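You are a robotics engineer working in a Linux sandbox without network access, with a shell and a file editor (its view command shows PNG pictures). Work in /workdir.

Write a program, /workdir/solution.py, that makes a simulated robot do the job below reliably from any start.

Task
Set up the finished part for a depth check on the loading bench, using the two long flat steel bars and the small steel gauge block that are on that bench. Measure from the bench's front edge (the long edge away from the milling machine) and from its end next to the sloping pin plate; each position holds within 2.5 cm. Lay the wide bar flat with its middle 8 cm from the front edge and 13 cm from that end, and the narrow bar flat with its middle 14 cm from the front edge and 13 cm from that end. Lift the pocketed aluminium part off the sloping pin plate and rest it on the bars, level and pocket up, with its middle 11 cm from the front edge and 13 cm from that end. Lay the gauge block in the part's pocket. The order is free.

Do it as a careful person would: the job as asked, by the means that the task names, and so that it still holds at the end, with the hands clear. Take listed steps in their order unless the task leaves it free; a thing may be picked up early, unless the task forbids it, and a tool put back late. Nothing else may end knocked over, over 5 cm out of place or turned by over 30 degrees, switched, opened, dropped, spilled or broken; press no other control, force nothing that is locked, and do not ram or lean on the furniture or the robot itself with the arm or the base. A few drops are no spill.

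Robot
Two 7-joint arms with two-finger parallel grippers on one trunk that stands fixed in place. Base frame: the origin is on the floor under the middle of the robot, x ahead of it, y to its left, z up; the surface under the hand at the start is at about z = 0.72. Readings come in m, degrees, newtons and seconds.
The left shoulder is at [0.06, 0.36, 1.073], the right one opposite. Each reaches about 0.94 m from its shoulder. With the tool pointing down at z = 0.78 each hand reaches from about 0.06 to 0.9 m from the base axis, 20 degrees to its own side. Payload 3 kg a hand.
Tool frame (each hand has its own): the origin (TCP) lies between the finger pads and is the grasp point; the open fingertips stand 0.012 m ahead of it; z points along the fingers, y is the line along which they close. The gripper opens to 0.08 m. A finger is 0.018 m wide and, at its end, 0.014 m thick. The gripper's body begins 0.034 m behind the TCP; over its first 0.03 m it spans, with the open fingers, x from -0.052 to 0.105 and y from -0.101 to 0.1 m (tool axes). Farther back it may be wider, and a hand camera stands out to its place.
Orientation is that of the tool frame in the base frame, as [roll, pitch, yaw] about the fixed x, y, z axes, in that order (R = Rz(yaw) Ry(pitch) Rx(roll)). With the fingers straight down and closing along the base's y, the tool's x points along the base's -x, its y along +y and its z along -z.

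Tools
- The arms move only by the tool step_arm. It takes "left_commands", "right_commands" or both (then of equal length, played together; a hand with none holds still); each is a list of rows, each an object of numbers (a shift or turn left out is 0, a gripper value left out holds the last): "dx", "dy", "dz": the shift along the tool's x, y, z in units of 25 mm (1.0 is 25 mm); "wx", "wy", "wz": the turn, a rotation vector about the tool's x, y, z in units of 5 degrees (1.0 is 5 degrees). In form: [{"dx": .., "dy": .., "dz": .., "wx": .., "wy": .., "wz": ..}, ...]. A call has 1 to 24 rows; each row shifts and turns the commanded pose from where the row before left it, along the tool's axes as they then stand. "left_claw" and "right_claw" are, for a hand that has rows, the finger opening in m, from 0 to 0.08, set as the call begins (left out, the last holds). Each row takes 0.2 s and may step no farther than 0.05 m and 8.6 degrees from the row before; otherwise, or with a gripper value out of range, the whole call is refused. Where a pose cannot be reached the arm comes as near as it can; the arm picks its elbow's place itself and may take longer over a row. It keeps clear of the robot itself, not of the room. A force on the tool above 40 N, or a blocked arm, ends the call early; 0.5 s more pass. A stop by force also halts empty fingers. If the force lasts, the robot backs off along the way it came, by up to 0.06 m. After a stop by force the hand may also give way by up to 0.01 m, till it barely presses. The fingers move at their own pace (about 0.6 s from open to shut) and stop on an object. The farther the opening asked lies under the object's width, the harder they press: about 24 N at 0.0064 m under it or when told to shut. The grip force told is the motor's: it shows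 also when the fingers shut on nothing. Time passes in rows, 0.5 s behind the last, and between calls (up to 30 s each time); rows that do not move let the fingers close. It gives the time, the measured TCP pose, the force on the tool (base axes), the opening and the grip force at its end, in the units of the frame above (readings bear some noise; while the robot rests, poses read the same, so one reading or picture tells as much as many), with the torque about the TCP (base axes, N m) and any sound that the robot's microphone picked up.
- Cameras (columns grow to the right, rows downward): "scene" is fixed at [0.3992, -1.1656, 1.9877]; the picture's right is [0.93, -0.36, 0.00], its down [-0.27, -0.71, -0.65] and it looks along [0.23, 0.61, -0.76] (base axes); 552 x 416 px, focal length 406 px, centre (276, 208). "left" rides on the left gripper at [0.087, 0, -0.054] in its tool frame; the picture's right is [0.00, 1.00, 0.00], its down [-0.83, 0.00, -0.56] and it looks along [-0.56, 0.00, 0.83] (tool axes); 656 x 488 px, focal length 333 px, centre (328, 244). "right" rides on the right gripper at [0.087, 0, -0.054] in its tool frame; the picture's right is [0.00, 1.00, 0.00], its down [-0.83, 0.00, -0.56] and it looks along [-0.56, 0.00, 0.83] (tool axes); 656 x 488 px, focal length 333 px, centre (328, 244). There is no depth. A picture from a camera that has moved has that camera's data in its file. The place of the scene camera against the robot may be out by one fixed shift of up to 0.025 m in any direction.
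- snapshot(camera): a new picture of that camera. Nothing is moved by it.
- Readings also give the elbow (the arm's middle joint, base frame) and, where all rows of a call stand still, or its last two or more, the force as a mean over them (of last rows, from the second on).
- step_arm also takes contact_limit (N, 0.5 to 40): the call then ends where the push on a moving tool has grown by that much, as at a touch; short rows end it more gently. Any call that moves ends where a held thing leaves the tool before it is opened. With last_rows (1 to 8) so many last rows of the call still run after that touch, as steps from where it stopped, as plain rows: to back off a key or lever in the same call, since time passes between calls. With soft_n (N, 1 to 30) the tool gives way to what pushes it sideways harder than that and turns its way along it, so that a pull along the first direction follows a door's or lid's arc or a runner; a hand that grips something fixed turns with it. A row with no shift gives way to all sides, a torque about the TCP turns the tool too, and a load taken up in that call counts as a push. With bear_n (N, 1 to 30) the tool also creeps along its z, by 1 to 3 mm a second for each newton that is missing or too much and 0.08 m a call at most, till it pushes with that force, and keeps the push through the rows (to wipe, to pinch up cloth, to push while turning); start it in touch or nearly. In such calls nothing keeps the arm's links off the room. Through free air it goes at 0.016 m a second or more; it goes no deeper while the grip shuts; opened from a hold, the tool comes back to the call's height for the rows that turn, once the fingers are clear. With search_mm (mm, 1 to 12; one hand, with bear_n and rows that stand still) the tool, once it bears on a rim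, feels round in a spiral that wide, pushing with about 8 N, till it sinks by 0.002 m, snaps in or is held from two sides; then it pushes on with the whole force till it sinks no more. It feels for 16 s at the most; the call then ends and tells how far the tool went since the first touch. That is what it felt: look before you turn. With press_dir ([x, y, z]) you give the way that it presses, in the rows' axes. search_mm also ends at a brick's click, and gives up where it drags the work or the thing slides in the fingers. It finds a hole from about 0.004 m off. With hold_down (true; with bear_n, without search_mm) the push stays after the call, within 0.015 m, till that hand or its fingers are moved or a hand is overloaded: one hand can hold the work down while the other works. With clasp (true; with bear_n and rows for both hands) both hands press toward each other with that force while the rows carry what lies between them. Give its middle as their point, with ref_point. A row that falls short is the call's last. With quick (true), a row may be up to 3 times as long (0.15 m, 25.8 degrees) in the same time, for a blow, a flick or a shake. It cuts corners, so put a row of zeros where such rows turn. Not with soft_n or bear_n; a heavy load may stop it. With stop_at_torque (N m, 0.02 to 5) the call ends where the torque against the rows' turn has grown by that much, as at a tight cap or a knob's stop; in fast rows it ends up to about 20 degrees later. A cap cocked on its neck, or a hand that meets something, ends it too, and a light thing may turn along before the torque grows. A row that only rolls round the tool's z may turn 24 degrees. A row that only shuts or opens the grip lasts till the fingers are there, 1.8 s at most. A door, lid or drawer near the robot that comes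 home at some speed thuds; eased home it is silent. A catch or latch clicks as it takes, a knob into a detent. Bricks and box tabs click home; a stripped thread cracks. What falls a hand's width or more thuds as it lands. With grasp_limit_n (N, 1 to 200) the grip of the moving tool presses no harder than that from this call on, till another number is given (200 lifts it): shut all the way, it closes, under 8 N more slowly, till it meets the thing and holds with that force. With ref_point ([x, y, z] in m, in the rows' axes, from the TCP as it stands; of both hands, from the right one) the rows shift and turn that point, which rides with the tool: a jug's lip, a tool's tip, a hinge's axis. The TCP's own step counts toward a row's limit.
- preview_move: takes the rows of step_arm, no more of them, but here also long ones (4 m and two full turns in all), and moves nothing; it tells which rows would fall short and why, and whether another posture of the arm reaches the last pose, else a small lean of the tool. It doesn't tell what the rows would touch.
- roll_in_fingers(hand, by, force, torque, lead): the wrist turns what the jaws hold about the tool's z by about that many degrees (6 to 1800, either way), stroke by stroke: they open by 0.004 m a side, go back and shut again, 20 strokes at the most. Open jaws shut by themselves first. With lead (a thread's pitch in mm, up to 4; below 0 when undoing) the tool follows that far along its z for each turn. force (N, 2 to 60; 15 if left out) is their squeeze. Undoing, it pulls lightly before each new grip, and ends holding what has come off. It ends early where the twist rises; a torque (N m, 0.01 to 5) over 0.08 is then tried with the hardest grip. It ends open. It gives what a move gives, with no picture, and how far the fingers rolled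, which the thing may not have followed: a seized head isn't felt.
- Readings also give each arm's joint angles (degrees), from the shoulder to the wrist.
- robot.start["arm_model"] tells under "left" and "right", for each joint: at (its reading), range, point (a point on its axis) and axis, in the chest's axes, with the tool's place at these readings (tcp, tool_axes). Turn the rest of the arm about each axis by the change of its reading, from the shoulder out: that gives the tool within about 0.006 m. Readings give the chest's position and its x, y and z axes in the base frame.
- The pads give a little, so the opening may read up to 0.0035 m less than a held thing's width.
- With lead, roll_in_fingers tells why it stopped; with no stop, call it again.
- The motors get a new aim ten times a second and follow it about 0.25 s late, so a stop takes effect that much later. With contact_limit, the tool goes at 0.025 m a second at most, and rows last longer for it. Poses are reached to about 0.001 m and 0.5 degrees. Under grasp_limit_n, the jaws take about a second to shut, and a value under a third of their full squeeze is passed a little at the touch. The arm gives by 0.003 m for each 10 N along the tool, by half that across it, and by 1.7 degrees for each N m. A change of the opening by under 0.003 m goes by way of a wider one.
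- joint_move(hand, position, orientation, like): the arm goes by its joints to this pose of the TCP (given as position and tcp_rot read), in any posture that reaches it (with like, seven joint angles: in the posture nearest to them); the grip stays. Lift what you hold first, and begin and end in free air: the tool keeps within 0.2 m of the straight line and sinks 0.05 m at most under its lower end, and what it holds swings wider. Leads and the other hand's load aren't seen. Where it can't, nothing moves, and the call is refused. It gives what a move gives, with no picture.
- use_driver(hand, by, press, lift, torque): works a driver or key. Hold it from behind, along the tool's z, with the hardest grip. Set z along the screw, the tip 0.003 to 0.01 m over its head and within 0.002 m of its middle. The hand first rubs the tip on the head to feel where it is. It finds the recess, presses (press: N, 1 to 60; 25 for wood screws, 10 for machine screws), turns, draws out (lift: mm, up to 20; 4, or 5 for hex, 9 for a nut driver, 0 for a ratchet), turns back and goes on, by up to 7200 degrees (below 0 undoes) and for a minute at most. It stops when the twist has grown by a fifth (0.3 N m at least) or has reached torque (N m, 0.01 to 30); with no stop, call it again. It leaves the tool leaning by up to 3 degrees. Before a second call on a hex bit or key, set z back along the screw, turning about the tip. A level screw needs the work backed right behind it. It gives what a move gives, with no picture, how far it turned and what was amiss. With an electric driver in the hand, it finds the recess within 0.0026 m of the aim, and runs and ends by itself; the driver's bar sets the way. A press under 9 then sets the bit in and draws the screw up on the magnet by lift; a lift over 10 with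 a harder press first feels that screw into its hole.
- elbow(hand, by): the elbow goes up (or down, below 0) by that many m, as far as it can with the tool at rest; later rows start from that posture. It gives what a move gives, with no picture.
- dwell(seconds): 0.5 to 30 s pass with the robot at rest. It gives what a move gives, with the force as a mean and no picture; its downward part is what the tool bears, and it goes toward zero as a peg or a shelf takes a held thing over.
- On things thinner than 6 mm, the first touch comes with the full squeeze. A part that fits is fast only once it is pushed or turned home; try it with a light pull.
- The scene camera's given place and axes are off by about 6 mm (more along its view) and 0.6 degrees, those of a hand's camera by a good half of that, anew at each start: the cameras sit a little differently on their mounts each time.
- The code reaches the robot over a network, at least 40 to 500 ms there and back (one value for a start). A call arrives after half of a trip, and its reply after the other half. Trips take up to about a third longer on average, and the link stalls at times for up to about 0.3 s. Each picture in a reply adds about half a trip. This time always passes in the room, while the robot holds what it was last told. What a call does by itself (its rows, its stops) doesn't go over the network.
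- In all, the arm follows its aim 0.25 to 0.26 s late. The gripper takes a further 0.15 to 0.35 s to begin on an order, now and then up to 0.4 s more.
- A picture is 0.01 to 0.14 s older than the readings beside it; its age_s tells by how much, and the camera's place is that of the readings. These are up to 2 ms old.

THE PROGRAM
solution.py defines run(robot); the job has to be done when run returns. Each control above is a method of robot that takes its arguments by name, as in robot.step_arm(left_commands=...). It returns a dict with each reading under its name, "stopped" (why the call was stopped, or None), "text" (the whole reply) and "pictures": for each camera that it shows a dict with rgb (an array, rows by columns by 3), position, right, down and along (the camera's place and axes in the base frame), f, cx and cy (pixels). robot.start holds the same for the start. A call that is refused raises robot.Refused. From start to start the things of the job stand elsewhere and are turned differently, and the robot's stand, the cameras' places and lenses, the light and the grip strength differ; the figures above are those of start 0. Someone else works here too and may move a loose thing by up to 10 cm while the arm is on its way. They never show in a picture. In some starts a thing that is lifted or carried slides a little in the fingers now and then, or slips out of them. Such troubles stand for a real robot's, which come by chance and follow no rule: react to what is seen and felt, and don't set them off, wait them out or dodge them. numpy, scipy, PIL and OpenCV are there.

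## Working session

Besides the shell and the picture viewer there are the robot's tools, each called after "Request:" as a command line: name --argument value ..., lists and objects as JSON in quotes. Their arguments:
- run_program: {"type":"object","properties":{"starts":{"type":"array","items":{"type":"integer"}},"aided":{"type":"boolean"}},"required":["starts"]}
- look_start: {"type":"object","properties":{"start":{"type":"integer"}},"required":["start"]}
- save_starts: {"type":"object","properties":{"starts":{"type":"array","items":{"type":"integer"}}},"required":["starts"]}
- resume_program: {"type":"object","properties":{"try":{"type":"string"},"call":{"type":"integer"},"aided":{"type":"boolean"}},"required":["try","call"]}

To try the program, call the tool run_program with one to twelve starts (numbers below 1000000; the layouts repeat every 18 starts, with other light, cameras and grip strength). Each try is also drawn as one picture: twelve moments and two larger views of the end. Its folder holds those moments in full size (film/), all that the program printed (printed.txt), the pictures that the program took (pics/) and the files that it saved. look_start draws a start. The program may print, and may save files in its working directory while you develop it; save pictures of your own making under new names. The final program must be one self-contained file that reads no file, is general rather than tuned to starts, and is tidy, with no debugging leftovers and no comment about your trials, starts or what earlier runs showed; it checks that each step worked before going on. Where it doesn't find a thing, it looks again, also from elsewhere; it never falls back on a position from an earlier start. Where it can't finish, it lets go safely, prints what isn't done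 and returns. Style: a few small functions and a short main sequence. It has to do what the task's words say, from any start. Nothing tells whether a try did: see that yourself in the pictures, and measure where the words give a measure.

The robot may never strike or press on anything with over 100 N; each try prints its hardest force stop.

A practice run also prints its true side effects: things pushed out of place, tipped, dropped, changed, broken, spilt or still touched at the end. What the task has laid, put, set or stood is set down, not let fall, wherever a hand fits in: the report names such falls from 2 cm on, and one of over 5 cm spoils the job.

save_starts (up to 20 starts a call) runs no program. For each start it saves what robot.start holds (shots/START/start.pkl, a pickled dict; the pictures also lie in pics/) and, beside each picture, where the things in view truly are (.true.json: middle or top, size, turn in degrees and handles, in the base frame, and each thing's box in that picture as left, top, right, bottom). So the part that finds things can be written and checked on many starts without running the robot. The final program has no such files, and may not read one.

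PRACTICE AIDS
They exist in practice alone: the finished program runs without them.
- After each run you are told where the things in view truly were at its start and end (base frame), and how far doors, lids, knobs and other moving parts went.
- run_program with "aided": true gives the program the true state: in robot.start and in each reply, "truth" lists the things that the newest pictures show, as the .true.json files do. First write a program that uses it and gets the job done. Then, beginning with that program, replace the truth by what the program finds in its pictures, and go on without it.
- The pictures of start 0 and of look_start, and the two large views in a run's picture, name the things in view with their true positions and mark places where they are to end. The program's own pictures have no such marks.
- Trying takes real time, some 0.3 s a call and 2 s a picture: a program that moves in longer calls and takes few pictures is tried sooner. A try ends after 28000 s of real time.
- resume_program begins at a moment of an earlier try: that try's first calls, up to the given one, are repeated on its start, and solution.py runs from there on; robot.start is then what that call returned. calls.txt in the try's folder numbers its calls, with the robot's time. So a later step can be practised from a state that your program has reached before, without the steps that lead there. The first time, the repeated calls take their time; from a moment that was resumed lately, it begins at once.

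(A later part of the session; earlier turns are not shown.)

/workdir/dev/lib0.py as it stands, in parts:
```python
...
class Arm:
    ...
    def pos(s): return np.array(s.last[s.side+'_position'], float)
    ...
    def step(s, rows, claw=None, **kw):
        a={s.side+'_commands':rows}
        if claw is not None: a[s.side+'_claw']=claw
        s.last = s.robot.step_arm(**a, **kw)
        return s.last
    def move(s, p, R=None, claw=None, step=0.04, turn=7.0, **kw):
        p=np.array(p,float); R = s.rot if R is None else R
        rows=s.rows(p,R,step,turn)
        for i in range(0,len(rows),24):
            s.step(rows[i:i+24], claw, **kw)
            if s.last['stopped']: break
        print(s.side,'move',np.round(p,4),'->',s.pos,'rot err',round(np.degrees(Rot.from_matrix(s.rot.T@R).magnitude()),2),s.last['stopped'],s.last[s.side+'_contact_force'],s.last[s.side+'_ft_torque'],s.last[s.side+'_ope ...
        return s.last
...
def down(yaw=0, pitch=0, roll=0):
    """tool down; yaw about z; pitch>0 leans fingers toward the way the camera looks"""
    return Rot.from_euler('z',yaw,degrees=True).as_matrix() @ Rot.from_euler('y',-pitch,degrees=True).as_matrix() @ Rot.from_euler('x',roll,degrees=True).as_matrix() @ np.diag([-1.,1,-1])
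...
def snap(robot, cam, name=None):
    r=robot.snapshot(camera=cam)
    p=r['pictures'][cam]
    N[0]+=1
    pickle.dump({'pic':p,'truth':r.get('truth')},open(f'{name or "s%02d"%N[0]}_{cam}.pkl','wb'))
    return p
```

View /workdir/v/a.png

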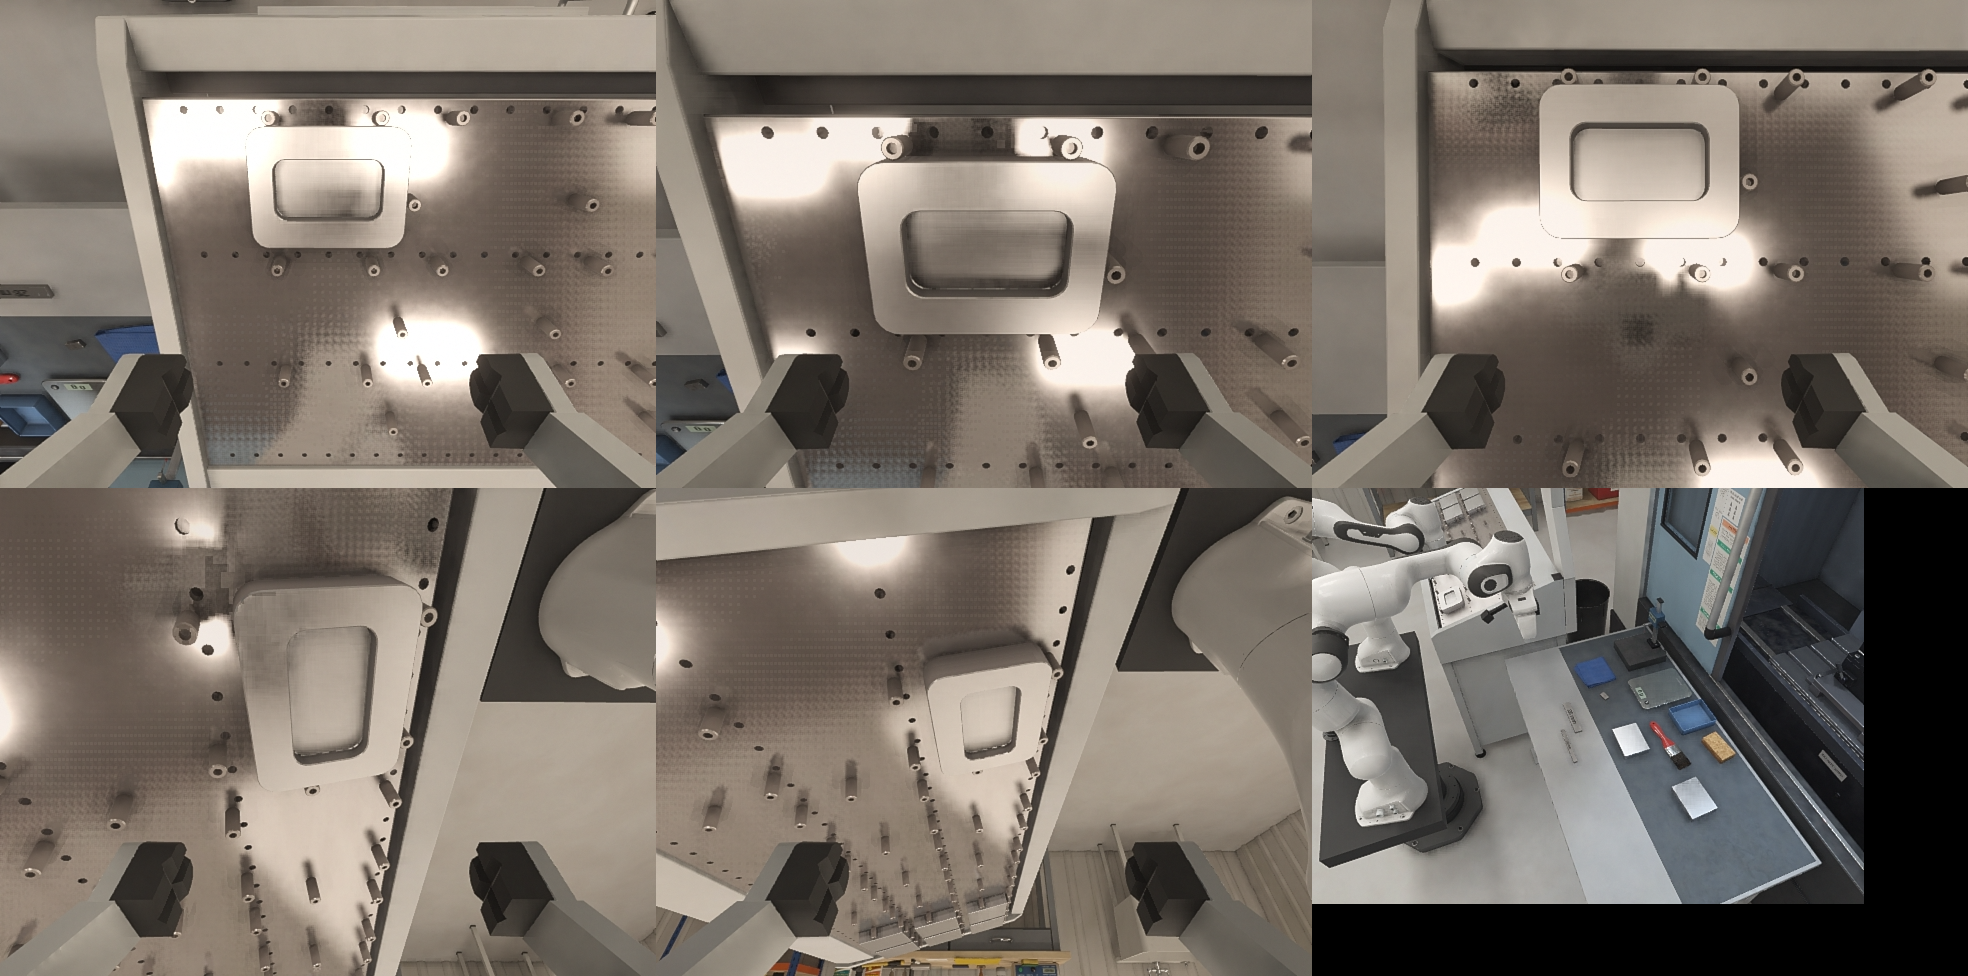

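```bash
cd /workdir; cat > dev/vis.py <<'EOF'
import numpy as np, cv2, pickle, json, glob
from PIL import Image
def project(p, X):
    d=np.asarray(X)-p['position']
    z=d@p['along']
    return np.stack([p['cx']+p['f']*(d@p['right'])/z, p['cy']+p['f']*(d@p['down'])/z],-1)
def rectify(p, o, ex, ey, w, h, res):
    xs=(np.arange(int(w/res))+.5)*res-w/2; ys=(np.arange(int(h/res))+.5)*res-h/2
    X=o+xs[None,:,None]*ex+ys[:,None,None]*ey
    uv=(project(p,X)-0.5).astype(np.float32)
    return cv2.remap(p['rgb'],uv[...,0],uv[...,1],cv2.INTER_CUBIC)
def load(png):
    p=json.load(open(png[:-4]+'.json'))
    p={k:(np.array(v) if isinstance(v,list) else v) for k,v in p.items()}
    p['rgb']=np.array(Image.open(png).convert('RGB'))
    return p
def mosaic(ims,cols,path,scale=1):
    w=max(i.shape[1] for i in ims);h=max(i.shape[0] for i in ims)
    M=np.zeros((h*((len(ims)+cols-1)//cols),w*cols,3),np.uint8)
    for k,i in enumerate(ims):
        if i.ndim==2: i=np.dstack([i]*3)
        M[(k//cols)*h:(k//cols)*h+i.shape[0],(k%cols)*w:(k%cols)*w+i.shape[1]]=i
    if scale!=1: M=cv2.resize(M,None,fx=scale,fy=scale,interpolation=cv2.INTER_AREA)
    Image.fromarray(M).save(path)
EOF
python3 -c "
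import sys; sys.path.insert(0,'dev')
from vis import *
t=np.radians(14); n=np.array([-np.sin(t),0,np.cos(t)]); up=np.array([np.cos(t),0,np.sin(t)])
o=np.array([0.366,0.373,0.946])+0.0125*n
ims=[]
for f in sorted(glob.glob('runs/002_start0/*_left.pkl')):
    p=pickle.load(open(f,'rb'))['pic']
    im=rectify(p,o,np.array([0,1.,0]),up,0.18,0.16,0.0003)
    for k in range(-9,10):
        cv2.line(im,(int(300+k*100/3),0),(int(300+k*100/3),12),(255,0,0))
        cv2.line(im,(0,int(266.7+k*100/3)),(12,int(266.7+k*100/3)),(255,0,0))
    ims.append(im)
mosaic(ims,3,'v/a.png')
"
```

```text
(no output)
```

View /workdir/v/a.png

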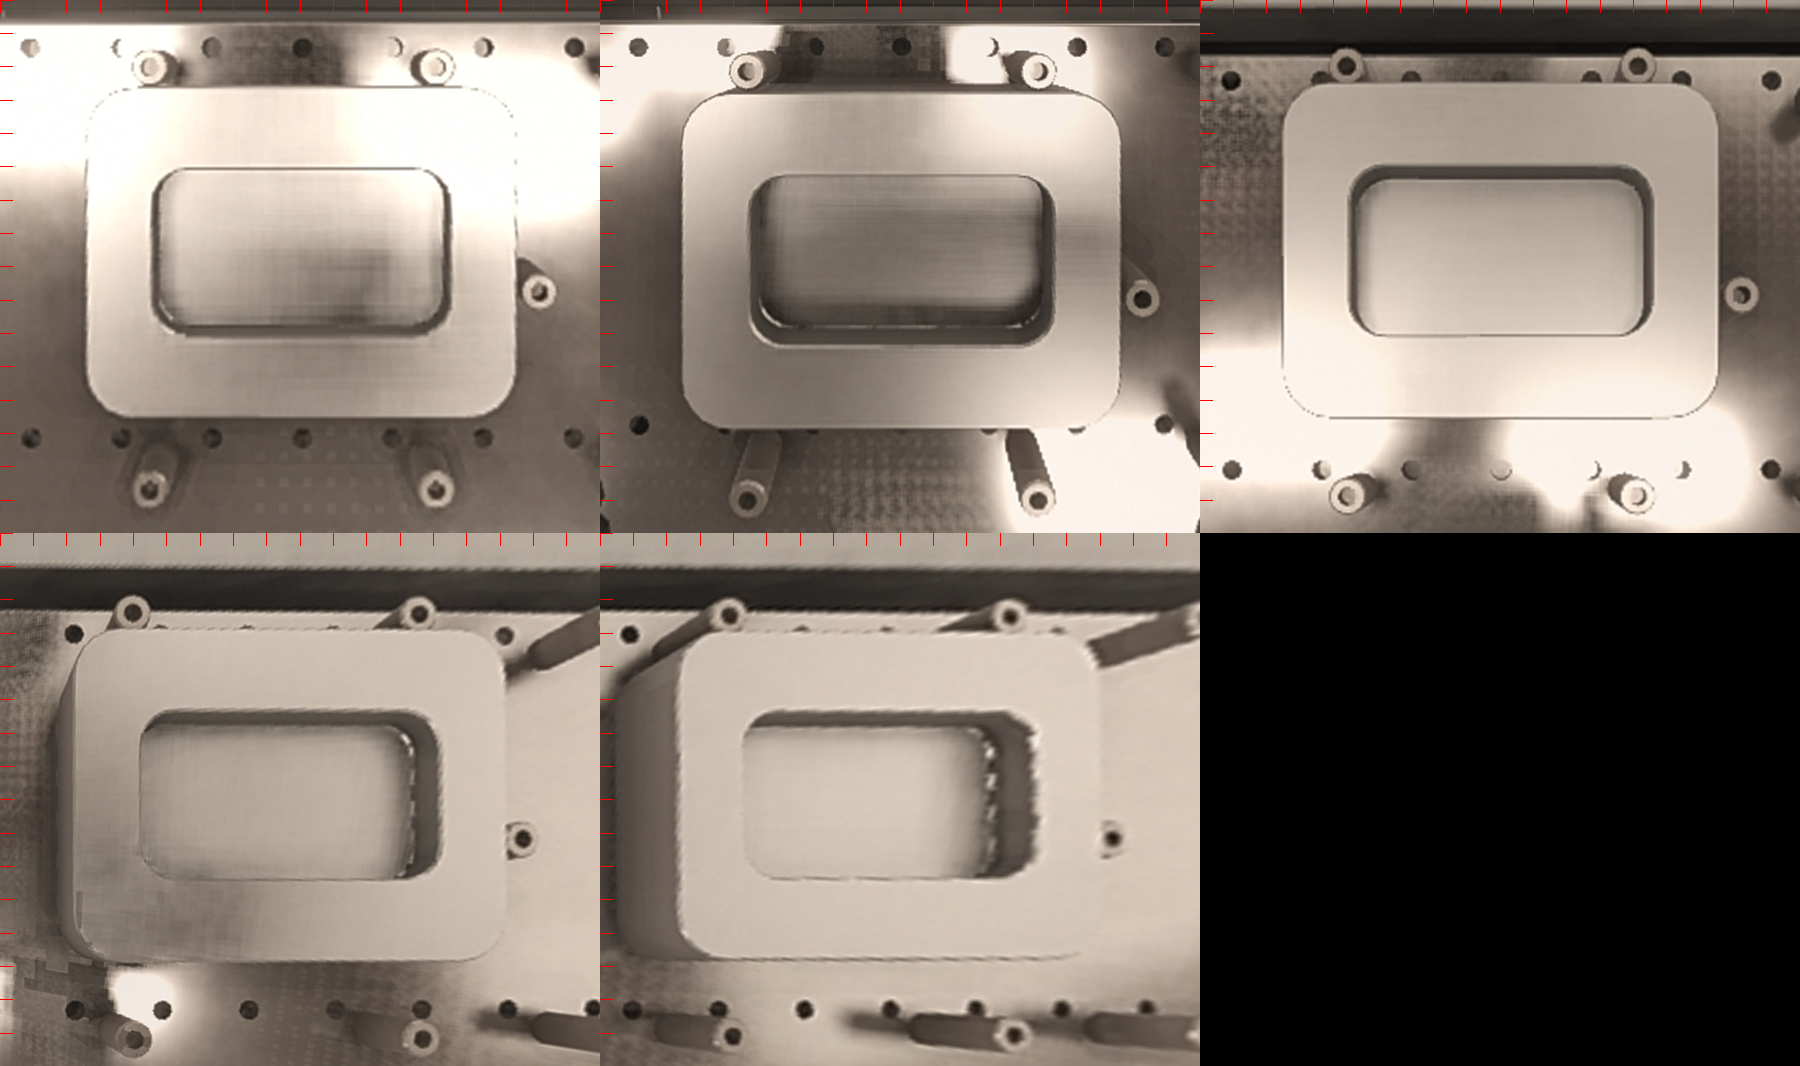

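```bash
cd /workdir; cat >> dev/vis.py <<'EOF'
def truth_things(things):
    T={}
    for t in things:
        n=t['name']
        if n=='steel parallel': n='wide' if t['size'][1]>0.02 else 'narrow'
        n={'loading bench top':'bench','milled part':'part','gauge block':'block'}.get(n,n)
        T[n]=t
    return T
def bench_frame(T):
    y=np.radians(T['bench']['yaw']+90)
    ex=np.array([np.cos(y),np.sin(y),0]); ey=np.array([-np.sin(y),np.cos(y),0])
    return np.array(T['bench']['top'])-0.35*ex+0.6*ey, ex, ey
def start_truth(i):
    return truth_things(json.load(open(f'/workdir/shots/{i}/pics/000_scene.true.json'))['things'])
EOF
python3 -c "
import sys; sys.path.insert(0,'dev')
from vis import *
for i in range(18):
    T=start_truth(i); o,ex,ey=bench_frame(T)
    s=f'{i:2d} corner {o[0]:.3f} {o[1]:.3f}'
    for n in ['wide','narrow','block','part']:
        c=np.array(T[n]['centre']); d=c-o
        s+=f' | {n[0]} a{d@ex:.3f} b{-d@ey:.3f} rR{np.hypot(c[0]-.06,c[1]+.36):.2f}'
    g=o+.11*ex-.13*ey
    print(s, f'blockyaw {T[\"block\"][\"yaw\"]-T[\"bench\"][\"yaw\"]:.0f} goal rR {np.hypot(g[0]-.06,g[1]+.36):.2f} rL {np.hypot(g[0]-.06,g[1]-.36):.2f}')
ims=[]
for i in [0,3,8,14]:
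    T=start_truth(i); o,ex,ey=bench_frame(T)
    p=load(f'shots/{i}/pics/000_right.png')
    im=rectify(p,o+0.35*ex-0.35*ey,ey,ex,0.9,0.8,0.001)
    for a in np.arange(0,0.71,0.1): cv2.line(im,(0,int(50+a*1000)),(900 if a in (0,) else 15,int(50+a*1000)),(255,0,0))
    cv2.line(im,(800,0),(800,800),(255,0,0))
    ims.append(im)
mosaic(ims,2,'v/a.png')
"
cat > dev/e2.py <<'EOF'
def tr(r):
    for t in r.get('truth') or []:
        if t['name']=='milled part': print('   part',t)
def run(robot):
    L=Arm(robot,'left')
    t=np.radians(14); n=np.array([-np.sin(t),0,np.cos(t)]); up=np.array([np.cos(t),0,np.sin(t)])
    top=np.array([0.366,0.373,0.946])+0.0125*n
    Rt=Rot.from_euler('y',-14,degrees=True).as_matrix()
    R=Rt@down(90)
    g=top+0.036*up
    L.move(g+0.12*n,R,claw=0.045)
    L.move(g+0.03*n,R); snap(robot,'left')
    L.move(g-0.01*n,R,step=0.004,contact_limit=4); print('depth',(L.pos-top)@n); snap(robot,'left')
    L.move(L.pos+0.001*n,R)
    L.step([{}]*6,claw=0.0); print(L.last['text']); snap(robot,'left')
    L.move(L.pos+0.05*n,R,step=0.01); snap(robot,'left')
    r=robot.dwell(seconds=1); tr(r); print(r['text'])
    L.move(L.pos+[0,0,0.08],down(90),step=0.015,turn=3);snap(robot,'left');snap(robot,'scene');tr(L.last)
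    r=robot.dwell(seconds=5); tr(r); print(r['text'])
    L.move([0.656,0.05,L.pos[2]],down(90),step=0.02);tr(L.last)
    L.move([0.656,0.05,0.78],down(90),step=0.02);tr(L.last);snap(robot,'left');snap(robot,'scene')
    L.move([0.656,0.05,0.73],down(90),step=0.004,contact_limit=5);tr(L.last);snap(robot,'left')
    L.step([{}]*5,claw=0.04);tr(L.last)
    L.move(L.pos+[0,0,0.1]);snap(robot,'left')
EOF
cat dev/lib0.py dev/e2.py > solution.py
```

```text
 0 corner 0.510 0.180 | w a0.177 b0.414 rR0.64 | n a0.122 b0.535 rR0.57 | b a0.335 b0.358 rR0.81 | p a-0.144 b-0.193 rR0.79 blockyaw -74 goal rR 0.69 rL 0.64
 1 corner 0.460 0.130 | w a0.127 b0.421 rR0.53 | n a0.258 b0.455 rR0.66 | b a0.315 b0.259 rR0.75 | p a-0.144 b-0.193 rR0.73 blockyaw 97 goal rR 0.62 rL 0.62
 2 corner 0.610 0.180 | w a0.196 b0.249 rR0.80 | n a0.182 b0.554 rR0.73 | b a0.112 b0.562 rR0.66 | p a-0.144 b-0.193 rR0.84 blockyaw -6 goal rR 0.78 rL 0.73
 3 corner 0.700 -0.021 | w a0.342 b0.490 rR0.59 | n a0.175 b0.599 rR0.40 | b a0.482 b0.381 rR0.76 | p a-0.144 b-0.194 rR0.89 blockyaw 183 goal rR 0.65 rL 0.83
 4 corner 0.560 0.130 | w a0.066 b0.445 rR0.57 | n a0.157 b0.330 rR0.68 | b a0.138 b0.501 rR0.64 | p a-0.144 b-0.193 rR0.77 blockyaw -82 goal rR 0.71 rL 0.71
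 5 corner 0.460 0.180 | w a0.149 b0.569 rR0.55 | n a0.050 b0.433 rR0.46 | b a0.348 b0.392 rR0.76 | p a-0.144 b-0.193 rR0.78 blockyaw -23 goal rR 0.65 rL 0.60
 6 corner 0.460 0.130 | w a0.225 b0.590 rR0.63 | n a0.104 b0.336 rR0.53 | b a0.136 b0.490 rR0.54 | p a-0.144 b-0.193 rR0.73 blockyaw -49 goal rR 0.62 rL 0.62
 7 corner 0.460 0.130 | w a0.015 b0.309 rR0.45 | n a0.211 b0.545 rR0.61 | b a0.264 b0.511 rR0.66 | p a-0.144 b-0.193 rR0.73 blockyaw 0 goal rR 0.62 rL 0.62
 8 corner 0.460 0.130 | w a0.131 b0.194 rR0.61 | n a0.056 b0.459 rR0.46 | b a0.180 b0.237 rR0.63 | p a-0.144 b-0.193 rR0.73 blockyaw 37 goal rR 0.62 rL 0.62
 9 corner 0.460 0.130 | w a0.040 b0.288 rR0.48 | n a0.182 b0.311 rR0.61 | b a0.133 b0.567 rR0.54 | p a-0.144 b-0.193 rR0.73 blockyaw 109 goal rR 0.62 rL 0.62
10 corner 0.460 0.130 | w a0.013 b0.423 rR0.42 | n a0.198 b0.120 rR0.70 | b a0.368 b0.364 rR0.78 | p a-0.144 b-0.193 rR0.73 blockyaw 13 goal rR 0.62 rL 0.62
11 corner 0.510 0.130 | w a0.135 b0.342 rR0.60 | n a0.181 b0.420 rR0.63 | b a0.402 b0.421 rR0.85 | p a-0.144 b-0.193 rR0.75 blockyaw -61 goal rR 0.67 rL 0.67
12 corner 0.510 0.180 | w a0.131 b0.432 rR0.59 | n a0.043 b0.508 rR0.49 | b a0.200 b0.410 rR0.66 | p a-0.144 b-0.193 rR0.79 blockyaw 70 goal rR 0.69 rL 0.64
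13 corner 0.460 0.180 | w a0.143 b0.708 rR0.57 | n a0.083 b0.301 rR0.54 | b a0.413 b0.490 rR0.81 | p a-0.144 b-0.193 rR0.78 blockyaw 145 goal rR 0.65 rL 0.60
14 corner 0.610 0.180 | w a0.248 b0.465 rR0.80 | n a0.116 b0.427 rR0.68 | b a0.116 b0.277 rR0.72 | p a-0.144 b-0.193 rR0.84 blockyaw 254 goal rR 0.78 rL 0.73
15 corner 0.510 0.280 | w a0.066 b0.692 rR0.52 | n a0.178 b0.648 rR0.63 | b a0.348 b0.547 rR0.80 | p a-0.144 b-0.193 rR0.89 blockyaw 120 goal rR 0.76 rL 0.60
16 corner 0.560 0.230 | w a0.143 b0.410 rR0.67 | n a0.093 b0.485 rR0.60 | b a0.192 b0.632 rR0.69 | p a-0.144 b-0.193 rR0.86 blockyaw 180 goal rR 0.76 rL 0.66
17 corner 0.510 0.180 | w a0.091 b0.253 rR0.61 | n a0.205 b0.571 rR0.66 | b a0.404 b0.438 rR0.86 | p a-0.144 b-0.193 rR0.79 blockyaw 161 goal rR 0.69 rL 0.64
```

View /workdir/v/a.png

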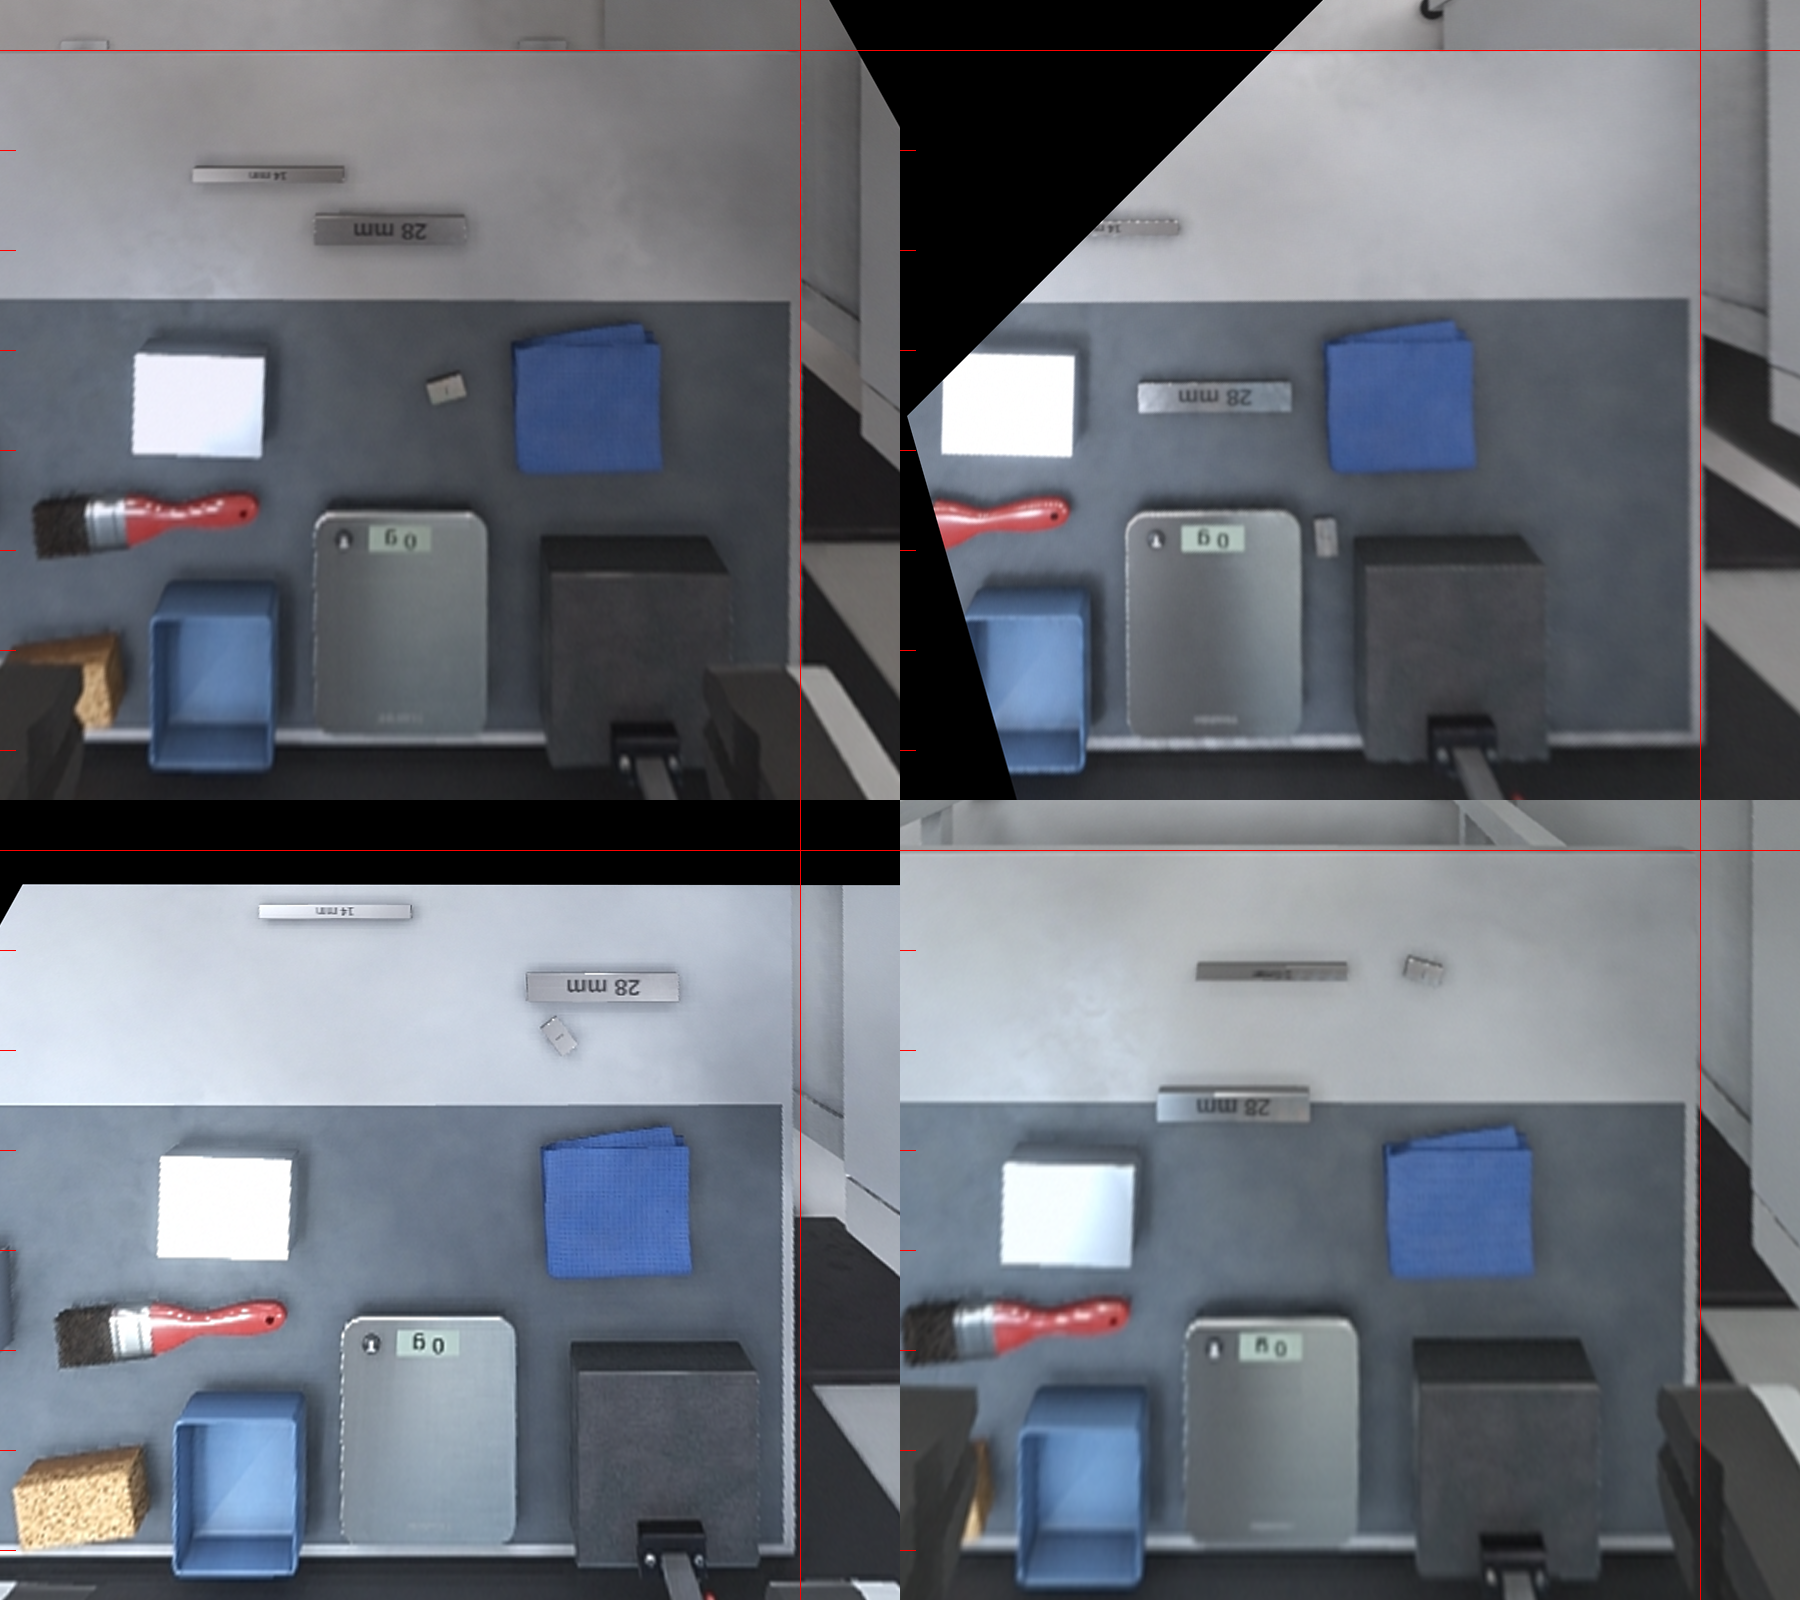

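Request:
run_program --starts '[0]' --aided true

```text
start 0: the program ran to its end; ended at 40 s after 24 calls; force stops 0; side effects: none; picture: runs/003_start0/film.png
truly, at the start (base frame, m): steel parallel middle [0.687, -0.234, 0.725], turned -90.0 degrees; loading bench top top [0.86, -0.42, 0.72], turned -90.0 degrees; steel parallel middle [0.632, -0.355, 0.725], turned -90.0 degrees; milled part middle [0.366, 0.373, 0.946], turned -90.0 degrees; gauge block middle [0.845, -0.178, 0.724], turned -164.0 degrees
truly, at the end (base frame, m): steel parallel middle [0.687, -0.234, 0.725], turned -90.0 degrees; loading bench top top [0.86, -0.42, 0.72], turned -90.0 degrees; steel parallel middle [0.632, -0.355, 0.725], turned -90.0 degrees; milled part middle [0.62, 0.051, 0.732], turned -90.0 degrees; gauge block middle [0.845, -0.178, 0.724], turned -164.0 degrees; wiping cloth middle [0.855, -0.039, 0.73], turned -87.0 degrees; height gauge middle [1.085, 0.001, 0.858], turned -90.0 degrees
e': 'milled part', 'centre': [0.35, 0.374, 1.081], 'size': [0.125, 0.096, 0.025], 'yaw': -90.0, 'tilt': 2, 'foot_top_z': [1.067, 1.095]}
   part {'name': 'milled part', 'centre': [0.35, 0.374, 1.081], 'size': [0.125, 0.096, 0.025], 'yaw': -90.0, 'tilt': 2, 'foot_top_z': [1.066, 1.095]}
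time_s: 23.6
left_position: [0.3857, 0.3728, 1.0978]
left_tcp_rot: [179.7, 0.0, -90.0]
left_contact_force: [0.7, 0.1, -6.5]
left_mean force: [-0.05, 0.02, -6.67]
left_ft_torque: [-0.02, -0.26, 0.04]
left_opening: 0.0239
left_grasp_force: 24.0
left_joint angles: [-18.3, -43.1, 13.8, 152.3, 9.9, 70.6, 78.6]
left_elbow: [-0.0841, 0.2911, 1.3582]
right_position: [0.5515, -0.2297, 1.2058]
right_tcp_rot: [180.0, 0.0, 180.0]
right_contact_force: [0.3, 0.0, 0.2]
right_mean force: [-0.01, 0.0, -0.04]
right_ft_torque: [0.01, 0.03, -0.02]
right_opening: 0.0801
right_grasp_force: 0.1
right_joint angles: [8.9, -9.8, 5.4, 109.7, 0.9, 80.0, 14.1]
right_elbow: [0.0875, -0.3498, 1.3965]
chest position: [-0.0, 0.0002, 1.073]
chest axes: [[1.0, 0.0, -0.0001], [0.0, 1.0, -0.0001], [0.0001, 0.0001, 1.0]]
left move [0.656 0.05  1.098] -> [0.6554 0.0481 1.0976] rot err 0.22 None [0.4, -0.2, -7.2] [0.0, -0.26, 0.0] 0.0239 23.8 [23.7, 21.6, 4.9, 85.2, -2.0, 73.3, 118.9]
   part {'name': 'milled part', 'centre': [0.62, 0.05, 1.08], 'size': [0.125, 0.096, 0.025], 'yaw': -90.0, 'tilt': 2, 'foot_top_z': [1.066, 1.095]}
left move [0.656 0.05  0.78 ] -> [0.6555 0.0511 0.7786] rot err 0.14 None [-0.6, 0.5, -7.3] [0.0, -0.24, 0.0] 0.0239 23.4 [36.0, 45.6, -9.3, 96.9, 10.6, 38.4, 111.2]
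   part {'name': 'milled part', 'centre': [0.62, 0.052, 0.761], 'size': [0.125, 0.096, 0.025], 'yaw': -90.0, 'tilt': 2, 'foot_top_z': [0.747, 0.776]}
left move [0.656 0.05  0.73 ] -> [0.6564 0.0498 0.7487] rot err 0.6 stopped in row 11 (left hand): the force on the tool changed by as much as was asked; the commanded pose now lies on the row's line, as far along as the tool got [0.5, -0.6, -6.3] [0.05, -0.16, 0.04] 0.024 24.2 [37.6, 49.8, -11.1, 94.7, 14.6, 37.2, 108.2]
   part {'name': 'milled part', 'centre': [0.62, 0.051, 0.733], 'size': [0.125, 0.096, 0.025], 'yaw': -90.0, 'tilt': 0, 'foot_top_z': [0.72, 0.745]}
   part {'name': 'milled part', 'centre': [0.62, 0.051, 0.732], 'size': [0.125, 0.096, 0.025], 'yaw': -90.0, 'tilt': 0, 'foot_top_z': [0.72, 0.745]}
left move [0.6563 0.0498 0.8486] -> [0.6553 0.0506 0.8472] rot err 0.0 None [-0.4, 0.1, -0.2] [0.05, 0.01, 0.01] 0.04 0.1 [39.6, 38.2, -13.6, 98.8, 12.4, 44.3, 109.5]
```

```bash
cd /workdir; grep -v '^right\|^chest' runs/003_start0/printed.txt | cut -c1-330 | head -24; python3 -c "
import sys; sys.path.insert(0,'dev')
from vis import *
ims=[pickle.load(open(f,'rb'))['pic']['rgb'] for f in sorted(glob.glob('runs/003_start0/*.pkl'))]
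print(len(ims))
mosaic([ims[i] for i in (0,2,3,4,5,6,7,8,9)],3,'v/a.png')"
```

```text
left move [0.3689 0.373  1.0833] -> [0.3689 0.374  1.0847] rot err 0.37 None [-0.3, 0.4, -0.1] [0.0, 0.0, -0.04] 0.045 0.1 [-15.0, -56.9, 11.6, 165.7, 13.9, 57.1, 76.7]
left move [0.3906 0.373  0.9959] -> [0.3907 0.3724 0.9951] rot err 0.57 None [-0.1, -0.9, 0.6] [0.04, 0.0, -0.04] 0.045 0.0 [-13.7, -42.5, 15.1, 172.2, 17.3, 36.4, 75.5]
left move [0.4003 0.373  0.9571] -> [0.3971 0.3726 0.9688] rot err 0.22 stopped in row 9 (left hand): the force on the tool changed by as much as was asked; the commanded pose now lies on the row's line, as far along as the tool got [0.1, -0.6, 0.5] [0.01, 0.03, 0.02] 0.045 0.1 [-13.5, -36.2, 15.6, 172.8, 18.6, 29.7, 75.2]
depth 0.0020989716059431015
left move [0.3969 0.3726 0.9698] -> [0.397  0.3727 0.969 ] rot err 0.37 None [0.2, -1.1, -1.2] [-0.02, -0.02, 0.02] 0.045 0.1 [-13.2, -36.4, 15.3, 173.2, 19.0, 29.1, 74.9]
time_s: 11.1
left_position: [0.3965, 0.3722, 0.9692]
left_tcp_rot: [-165.7, -0.2, -90.0]
left_contact_force: [-1.3, 0.2, -0.2]
left_mean force: [-0.33, 0.08, 0.26]
left_ft_torque: [-0.04, 0.02, -0.25]
left_opening: 0.0238
left_grasp_force: 24.7
left_joint angles: [-13.1, -36.5, 15.4, 173.2, 19.0, 29.2, 75.0]
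left_elbow: [-0.0575, 0.3143, 1.3742]
left joints allow a turn about the tool's z of: [340.0, -70.0]
left move [0.3844 0.3722 1.0177] -> [0.3836 0.373  1.0177] rot err 0.3 None [0.5, 0.0, -7.1] [-0.02, -0.23, 0.05] 0.0239 23.7 [-14.0, -47.8, 14.2, 171.4, 16.8, 42.2, 75.8]
   part {'name': 'milled part', 'centre': [0.354, 0.374, 0.993], 'size': [0.125, 0.096, 0.025], 'yaw': -90.0, 'tilt': 17, 'foot_top_z': [0.967, 1.018]}
time_s: 15.4
left_position: [0.3837, 0.3732, 1.0178]
left_tcp_rot: [-165.8, 0.1, -90.0]
left_contact_force: [-0.6, 0.1, -7.8]
left_mean force: [-0.03, -0.11, -6.89]
left_ft_torque: [-0.03, -0.19, -0.01]
10
```

View /workdir/v/a.png

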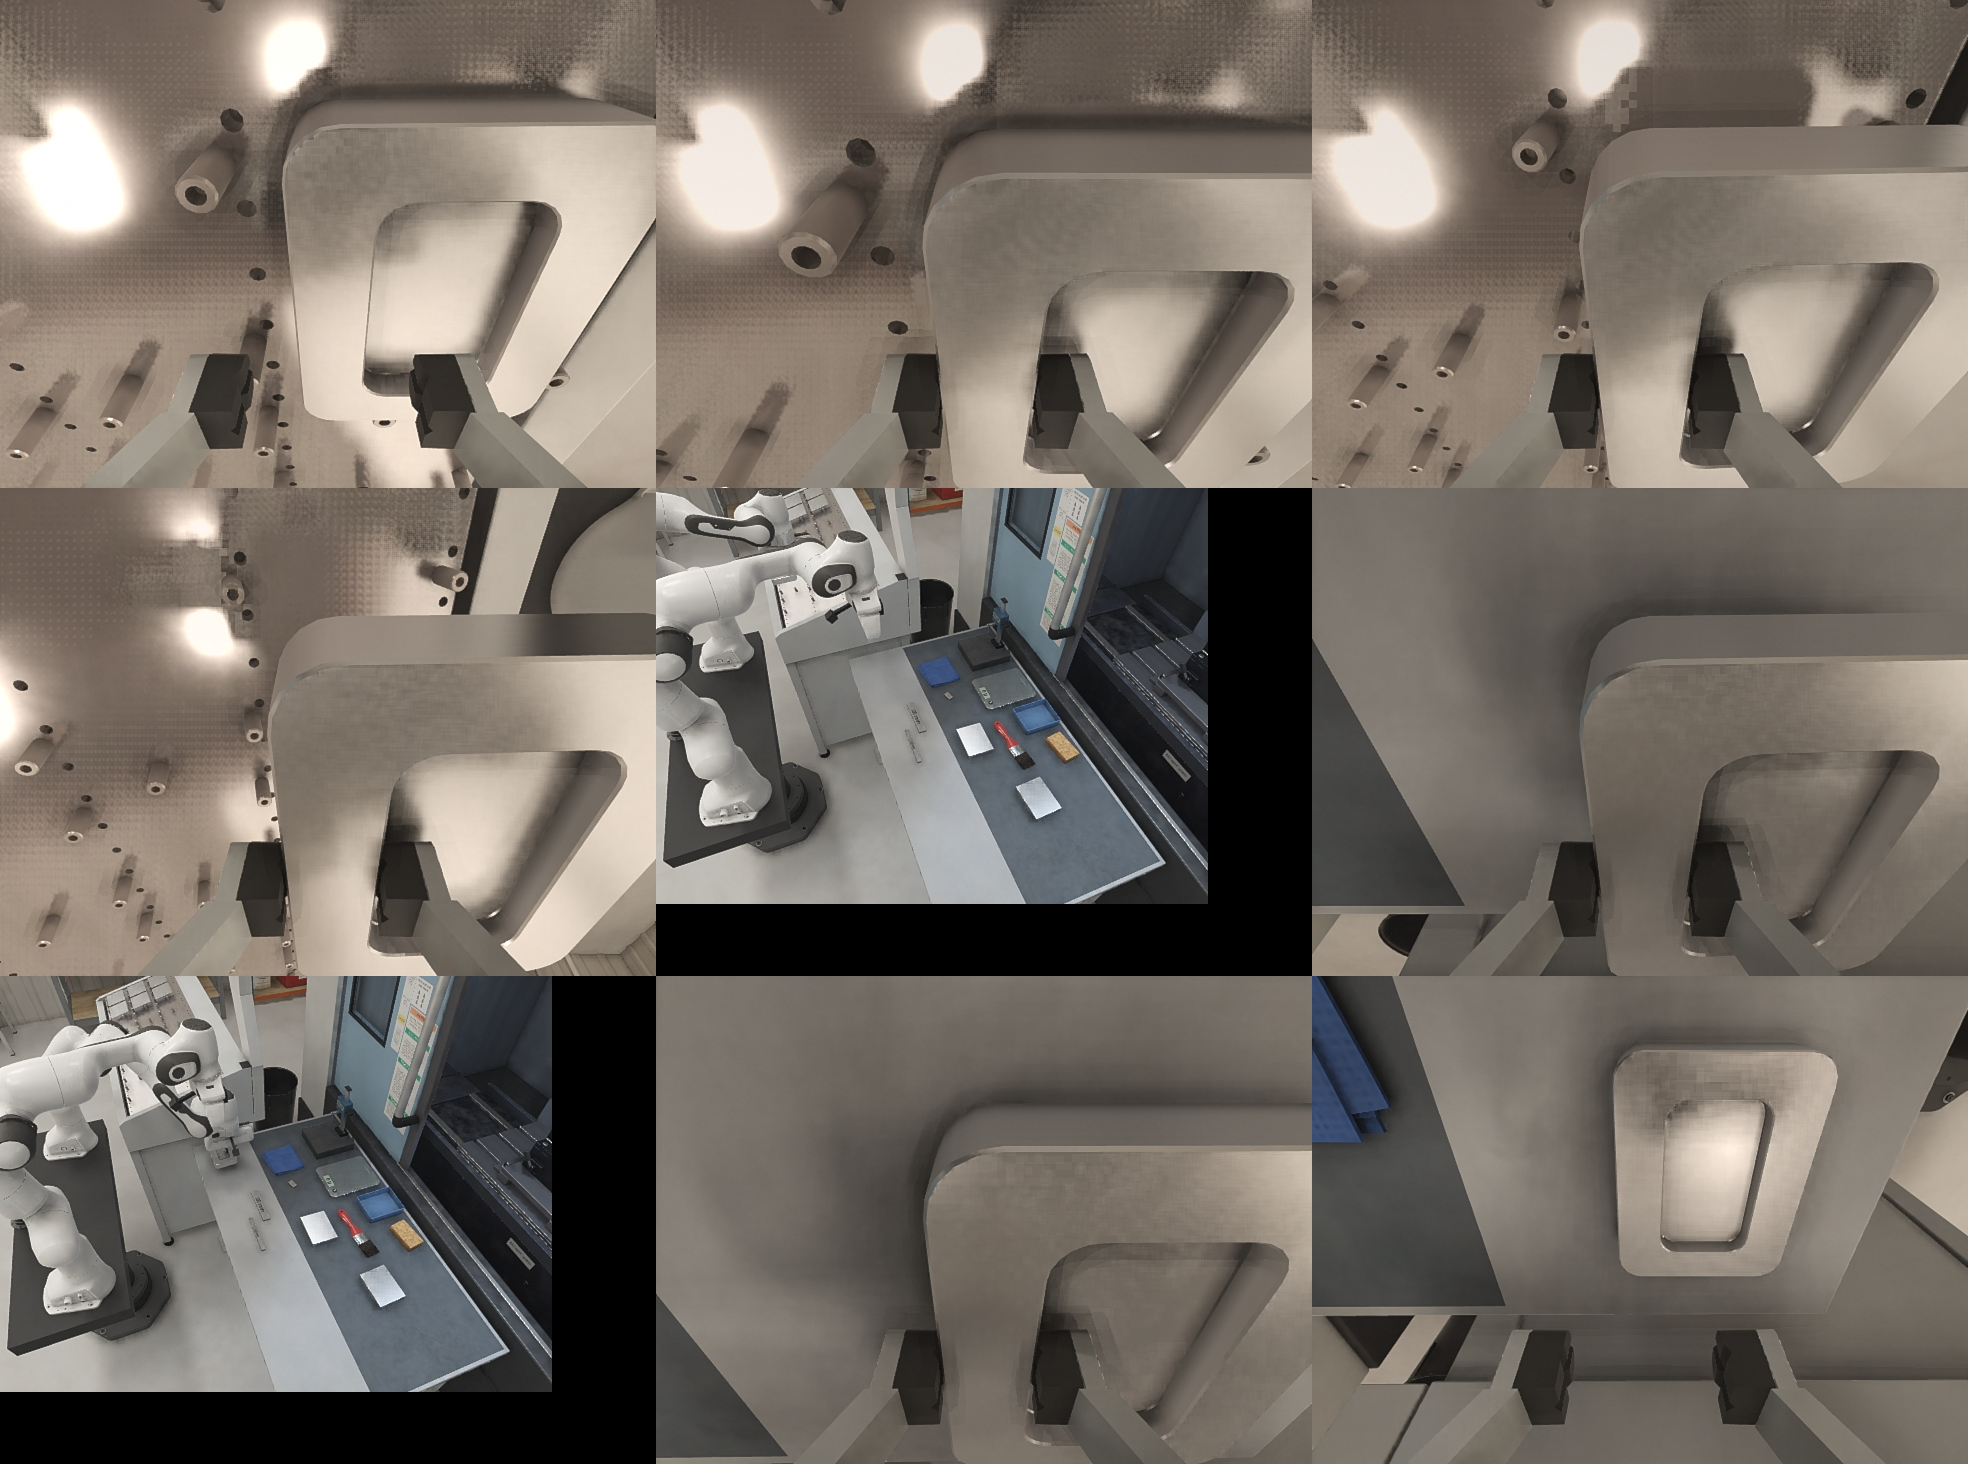

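```bash
cd /workdir; cat > dev/tri.py <<'EOF'
import sys; sys.path.insert(0,'dev')
from vis import *
def ray(p,start,uv):
    o,ex,ey=bench_frame(start_truth(start)); B=np.array([ex,ey,[0,0,1]])
    d=p['along']+(uv[0]-p['cx'])/p['f']*p['right']+(uv[1]-p['cy'])/p['f']*p['down']
    return B@(p['position']-o), B@d/np.linalg.norm(d)
def tri(rays):
    A=sum(np.eye(3)-np.outer(d,d) for c,d in rays); b=sum((np.eye(3)-np.outer(d,d))@c for c,d in rays)
    X=np.linalg.solve(A,b); return X.round(3),[round(float(np.linalg.norm(np.cross(X-c,d))),4) for c,d in rays]
Lp=lambda i: load(f'shots/{i}/pics/000_left.png')
E=lambda k: pickle.load(open(f'runs/002_start0/s0{k}_left.pkl','rb'))['pic']
print('bracket',tri([ray(Lp(0),0,(319,386)),ray(Lp(2),2,(274,467)),ray(Lp(5),5,(229,298)),ray(Lp(7),7,(269,248))]))
print('front corner',tri([ray(E(1),0,(96,17)),ray(E(3),0,(71,28)),ray(Lp(3),3,(433,98))]))
ims=[]
for i in (0,8,9,10,15,3):
    T=start_truth(i); o,ex,ey=bench_frame(T); p=load(f'shots/{i}/pics/000_right.png')
    d=p['position']-o; print(i,'cam',d@ex,d@ey,d[2],p['f'])
print([round(load(f'shots/{i}/pics/000_right.png')['f']) for i in range(18)])
EOF
python3 dev/tri.py
```

```text
bracket (array([0.26 , 0.023, 0.327]), [0.0008, 0.0022, 0.0021, 0.0009])
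front corner (array([-0.256,  0.02 ,  0.193]), [0.013, 0.015, 0.0041])
0 cam -0.04580000000000001 -0.40900000000000003 0.5398000000000001 332.8
8 cam 0.05459999999999987 -0.3272 0.5651999999999999 332.8
9 cam 0.05219999999999991 -0.3732 0.5062 332.8
10 cam 0.07719999999999994 -0.44430000000000003 0.5087999999999999 332.8
15 cam 0.03990000000000005 -0.4515 0.5593000000000001 332.8
3 cam 0.09480516266977498 -0.49739880604983194 0.5034000000000001 332.8
[333, 333, 333, 333, 333, 333, 333, 333, 333, 333, 333, 333, 333, 333, 333, 333, 333, 333]
```

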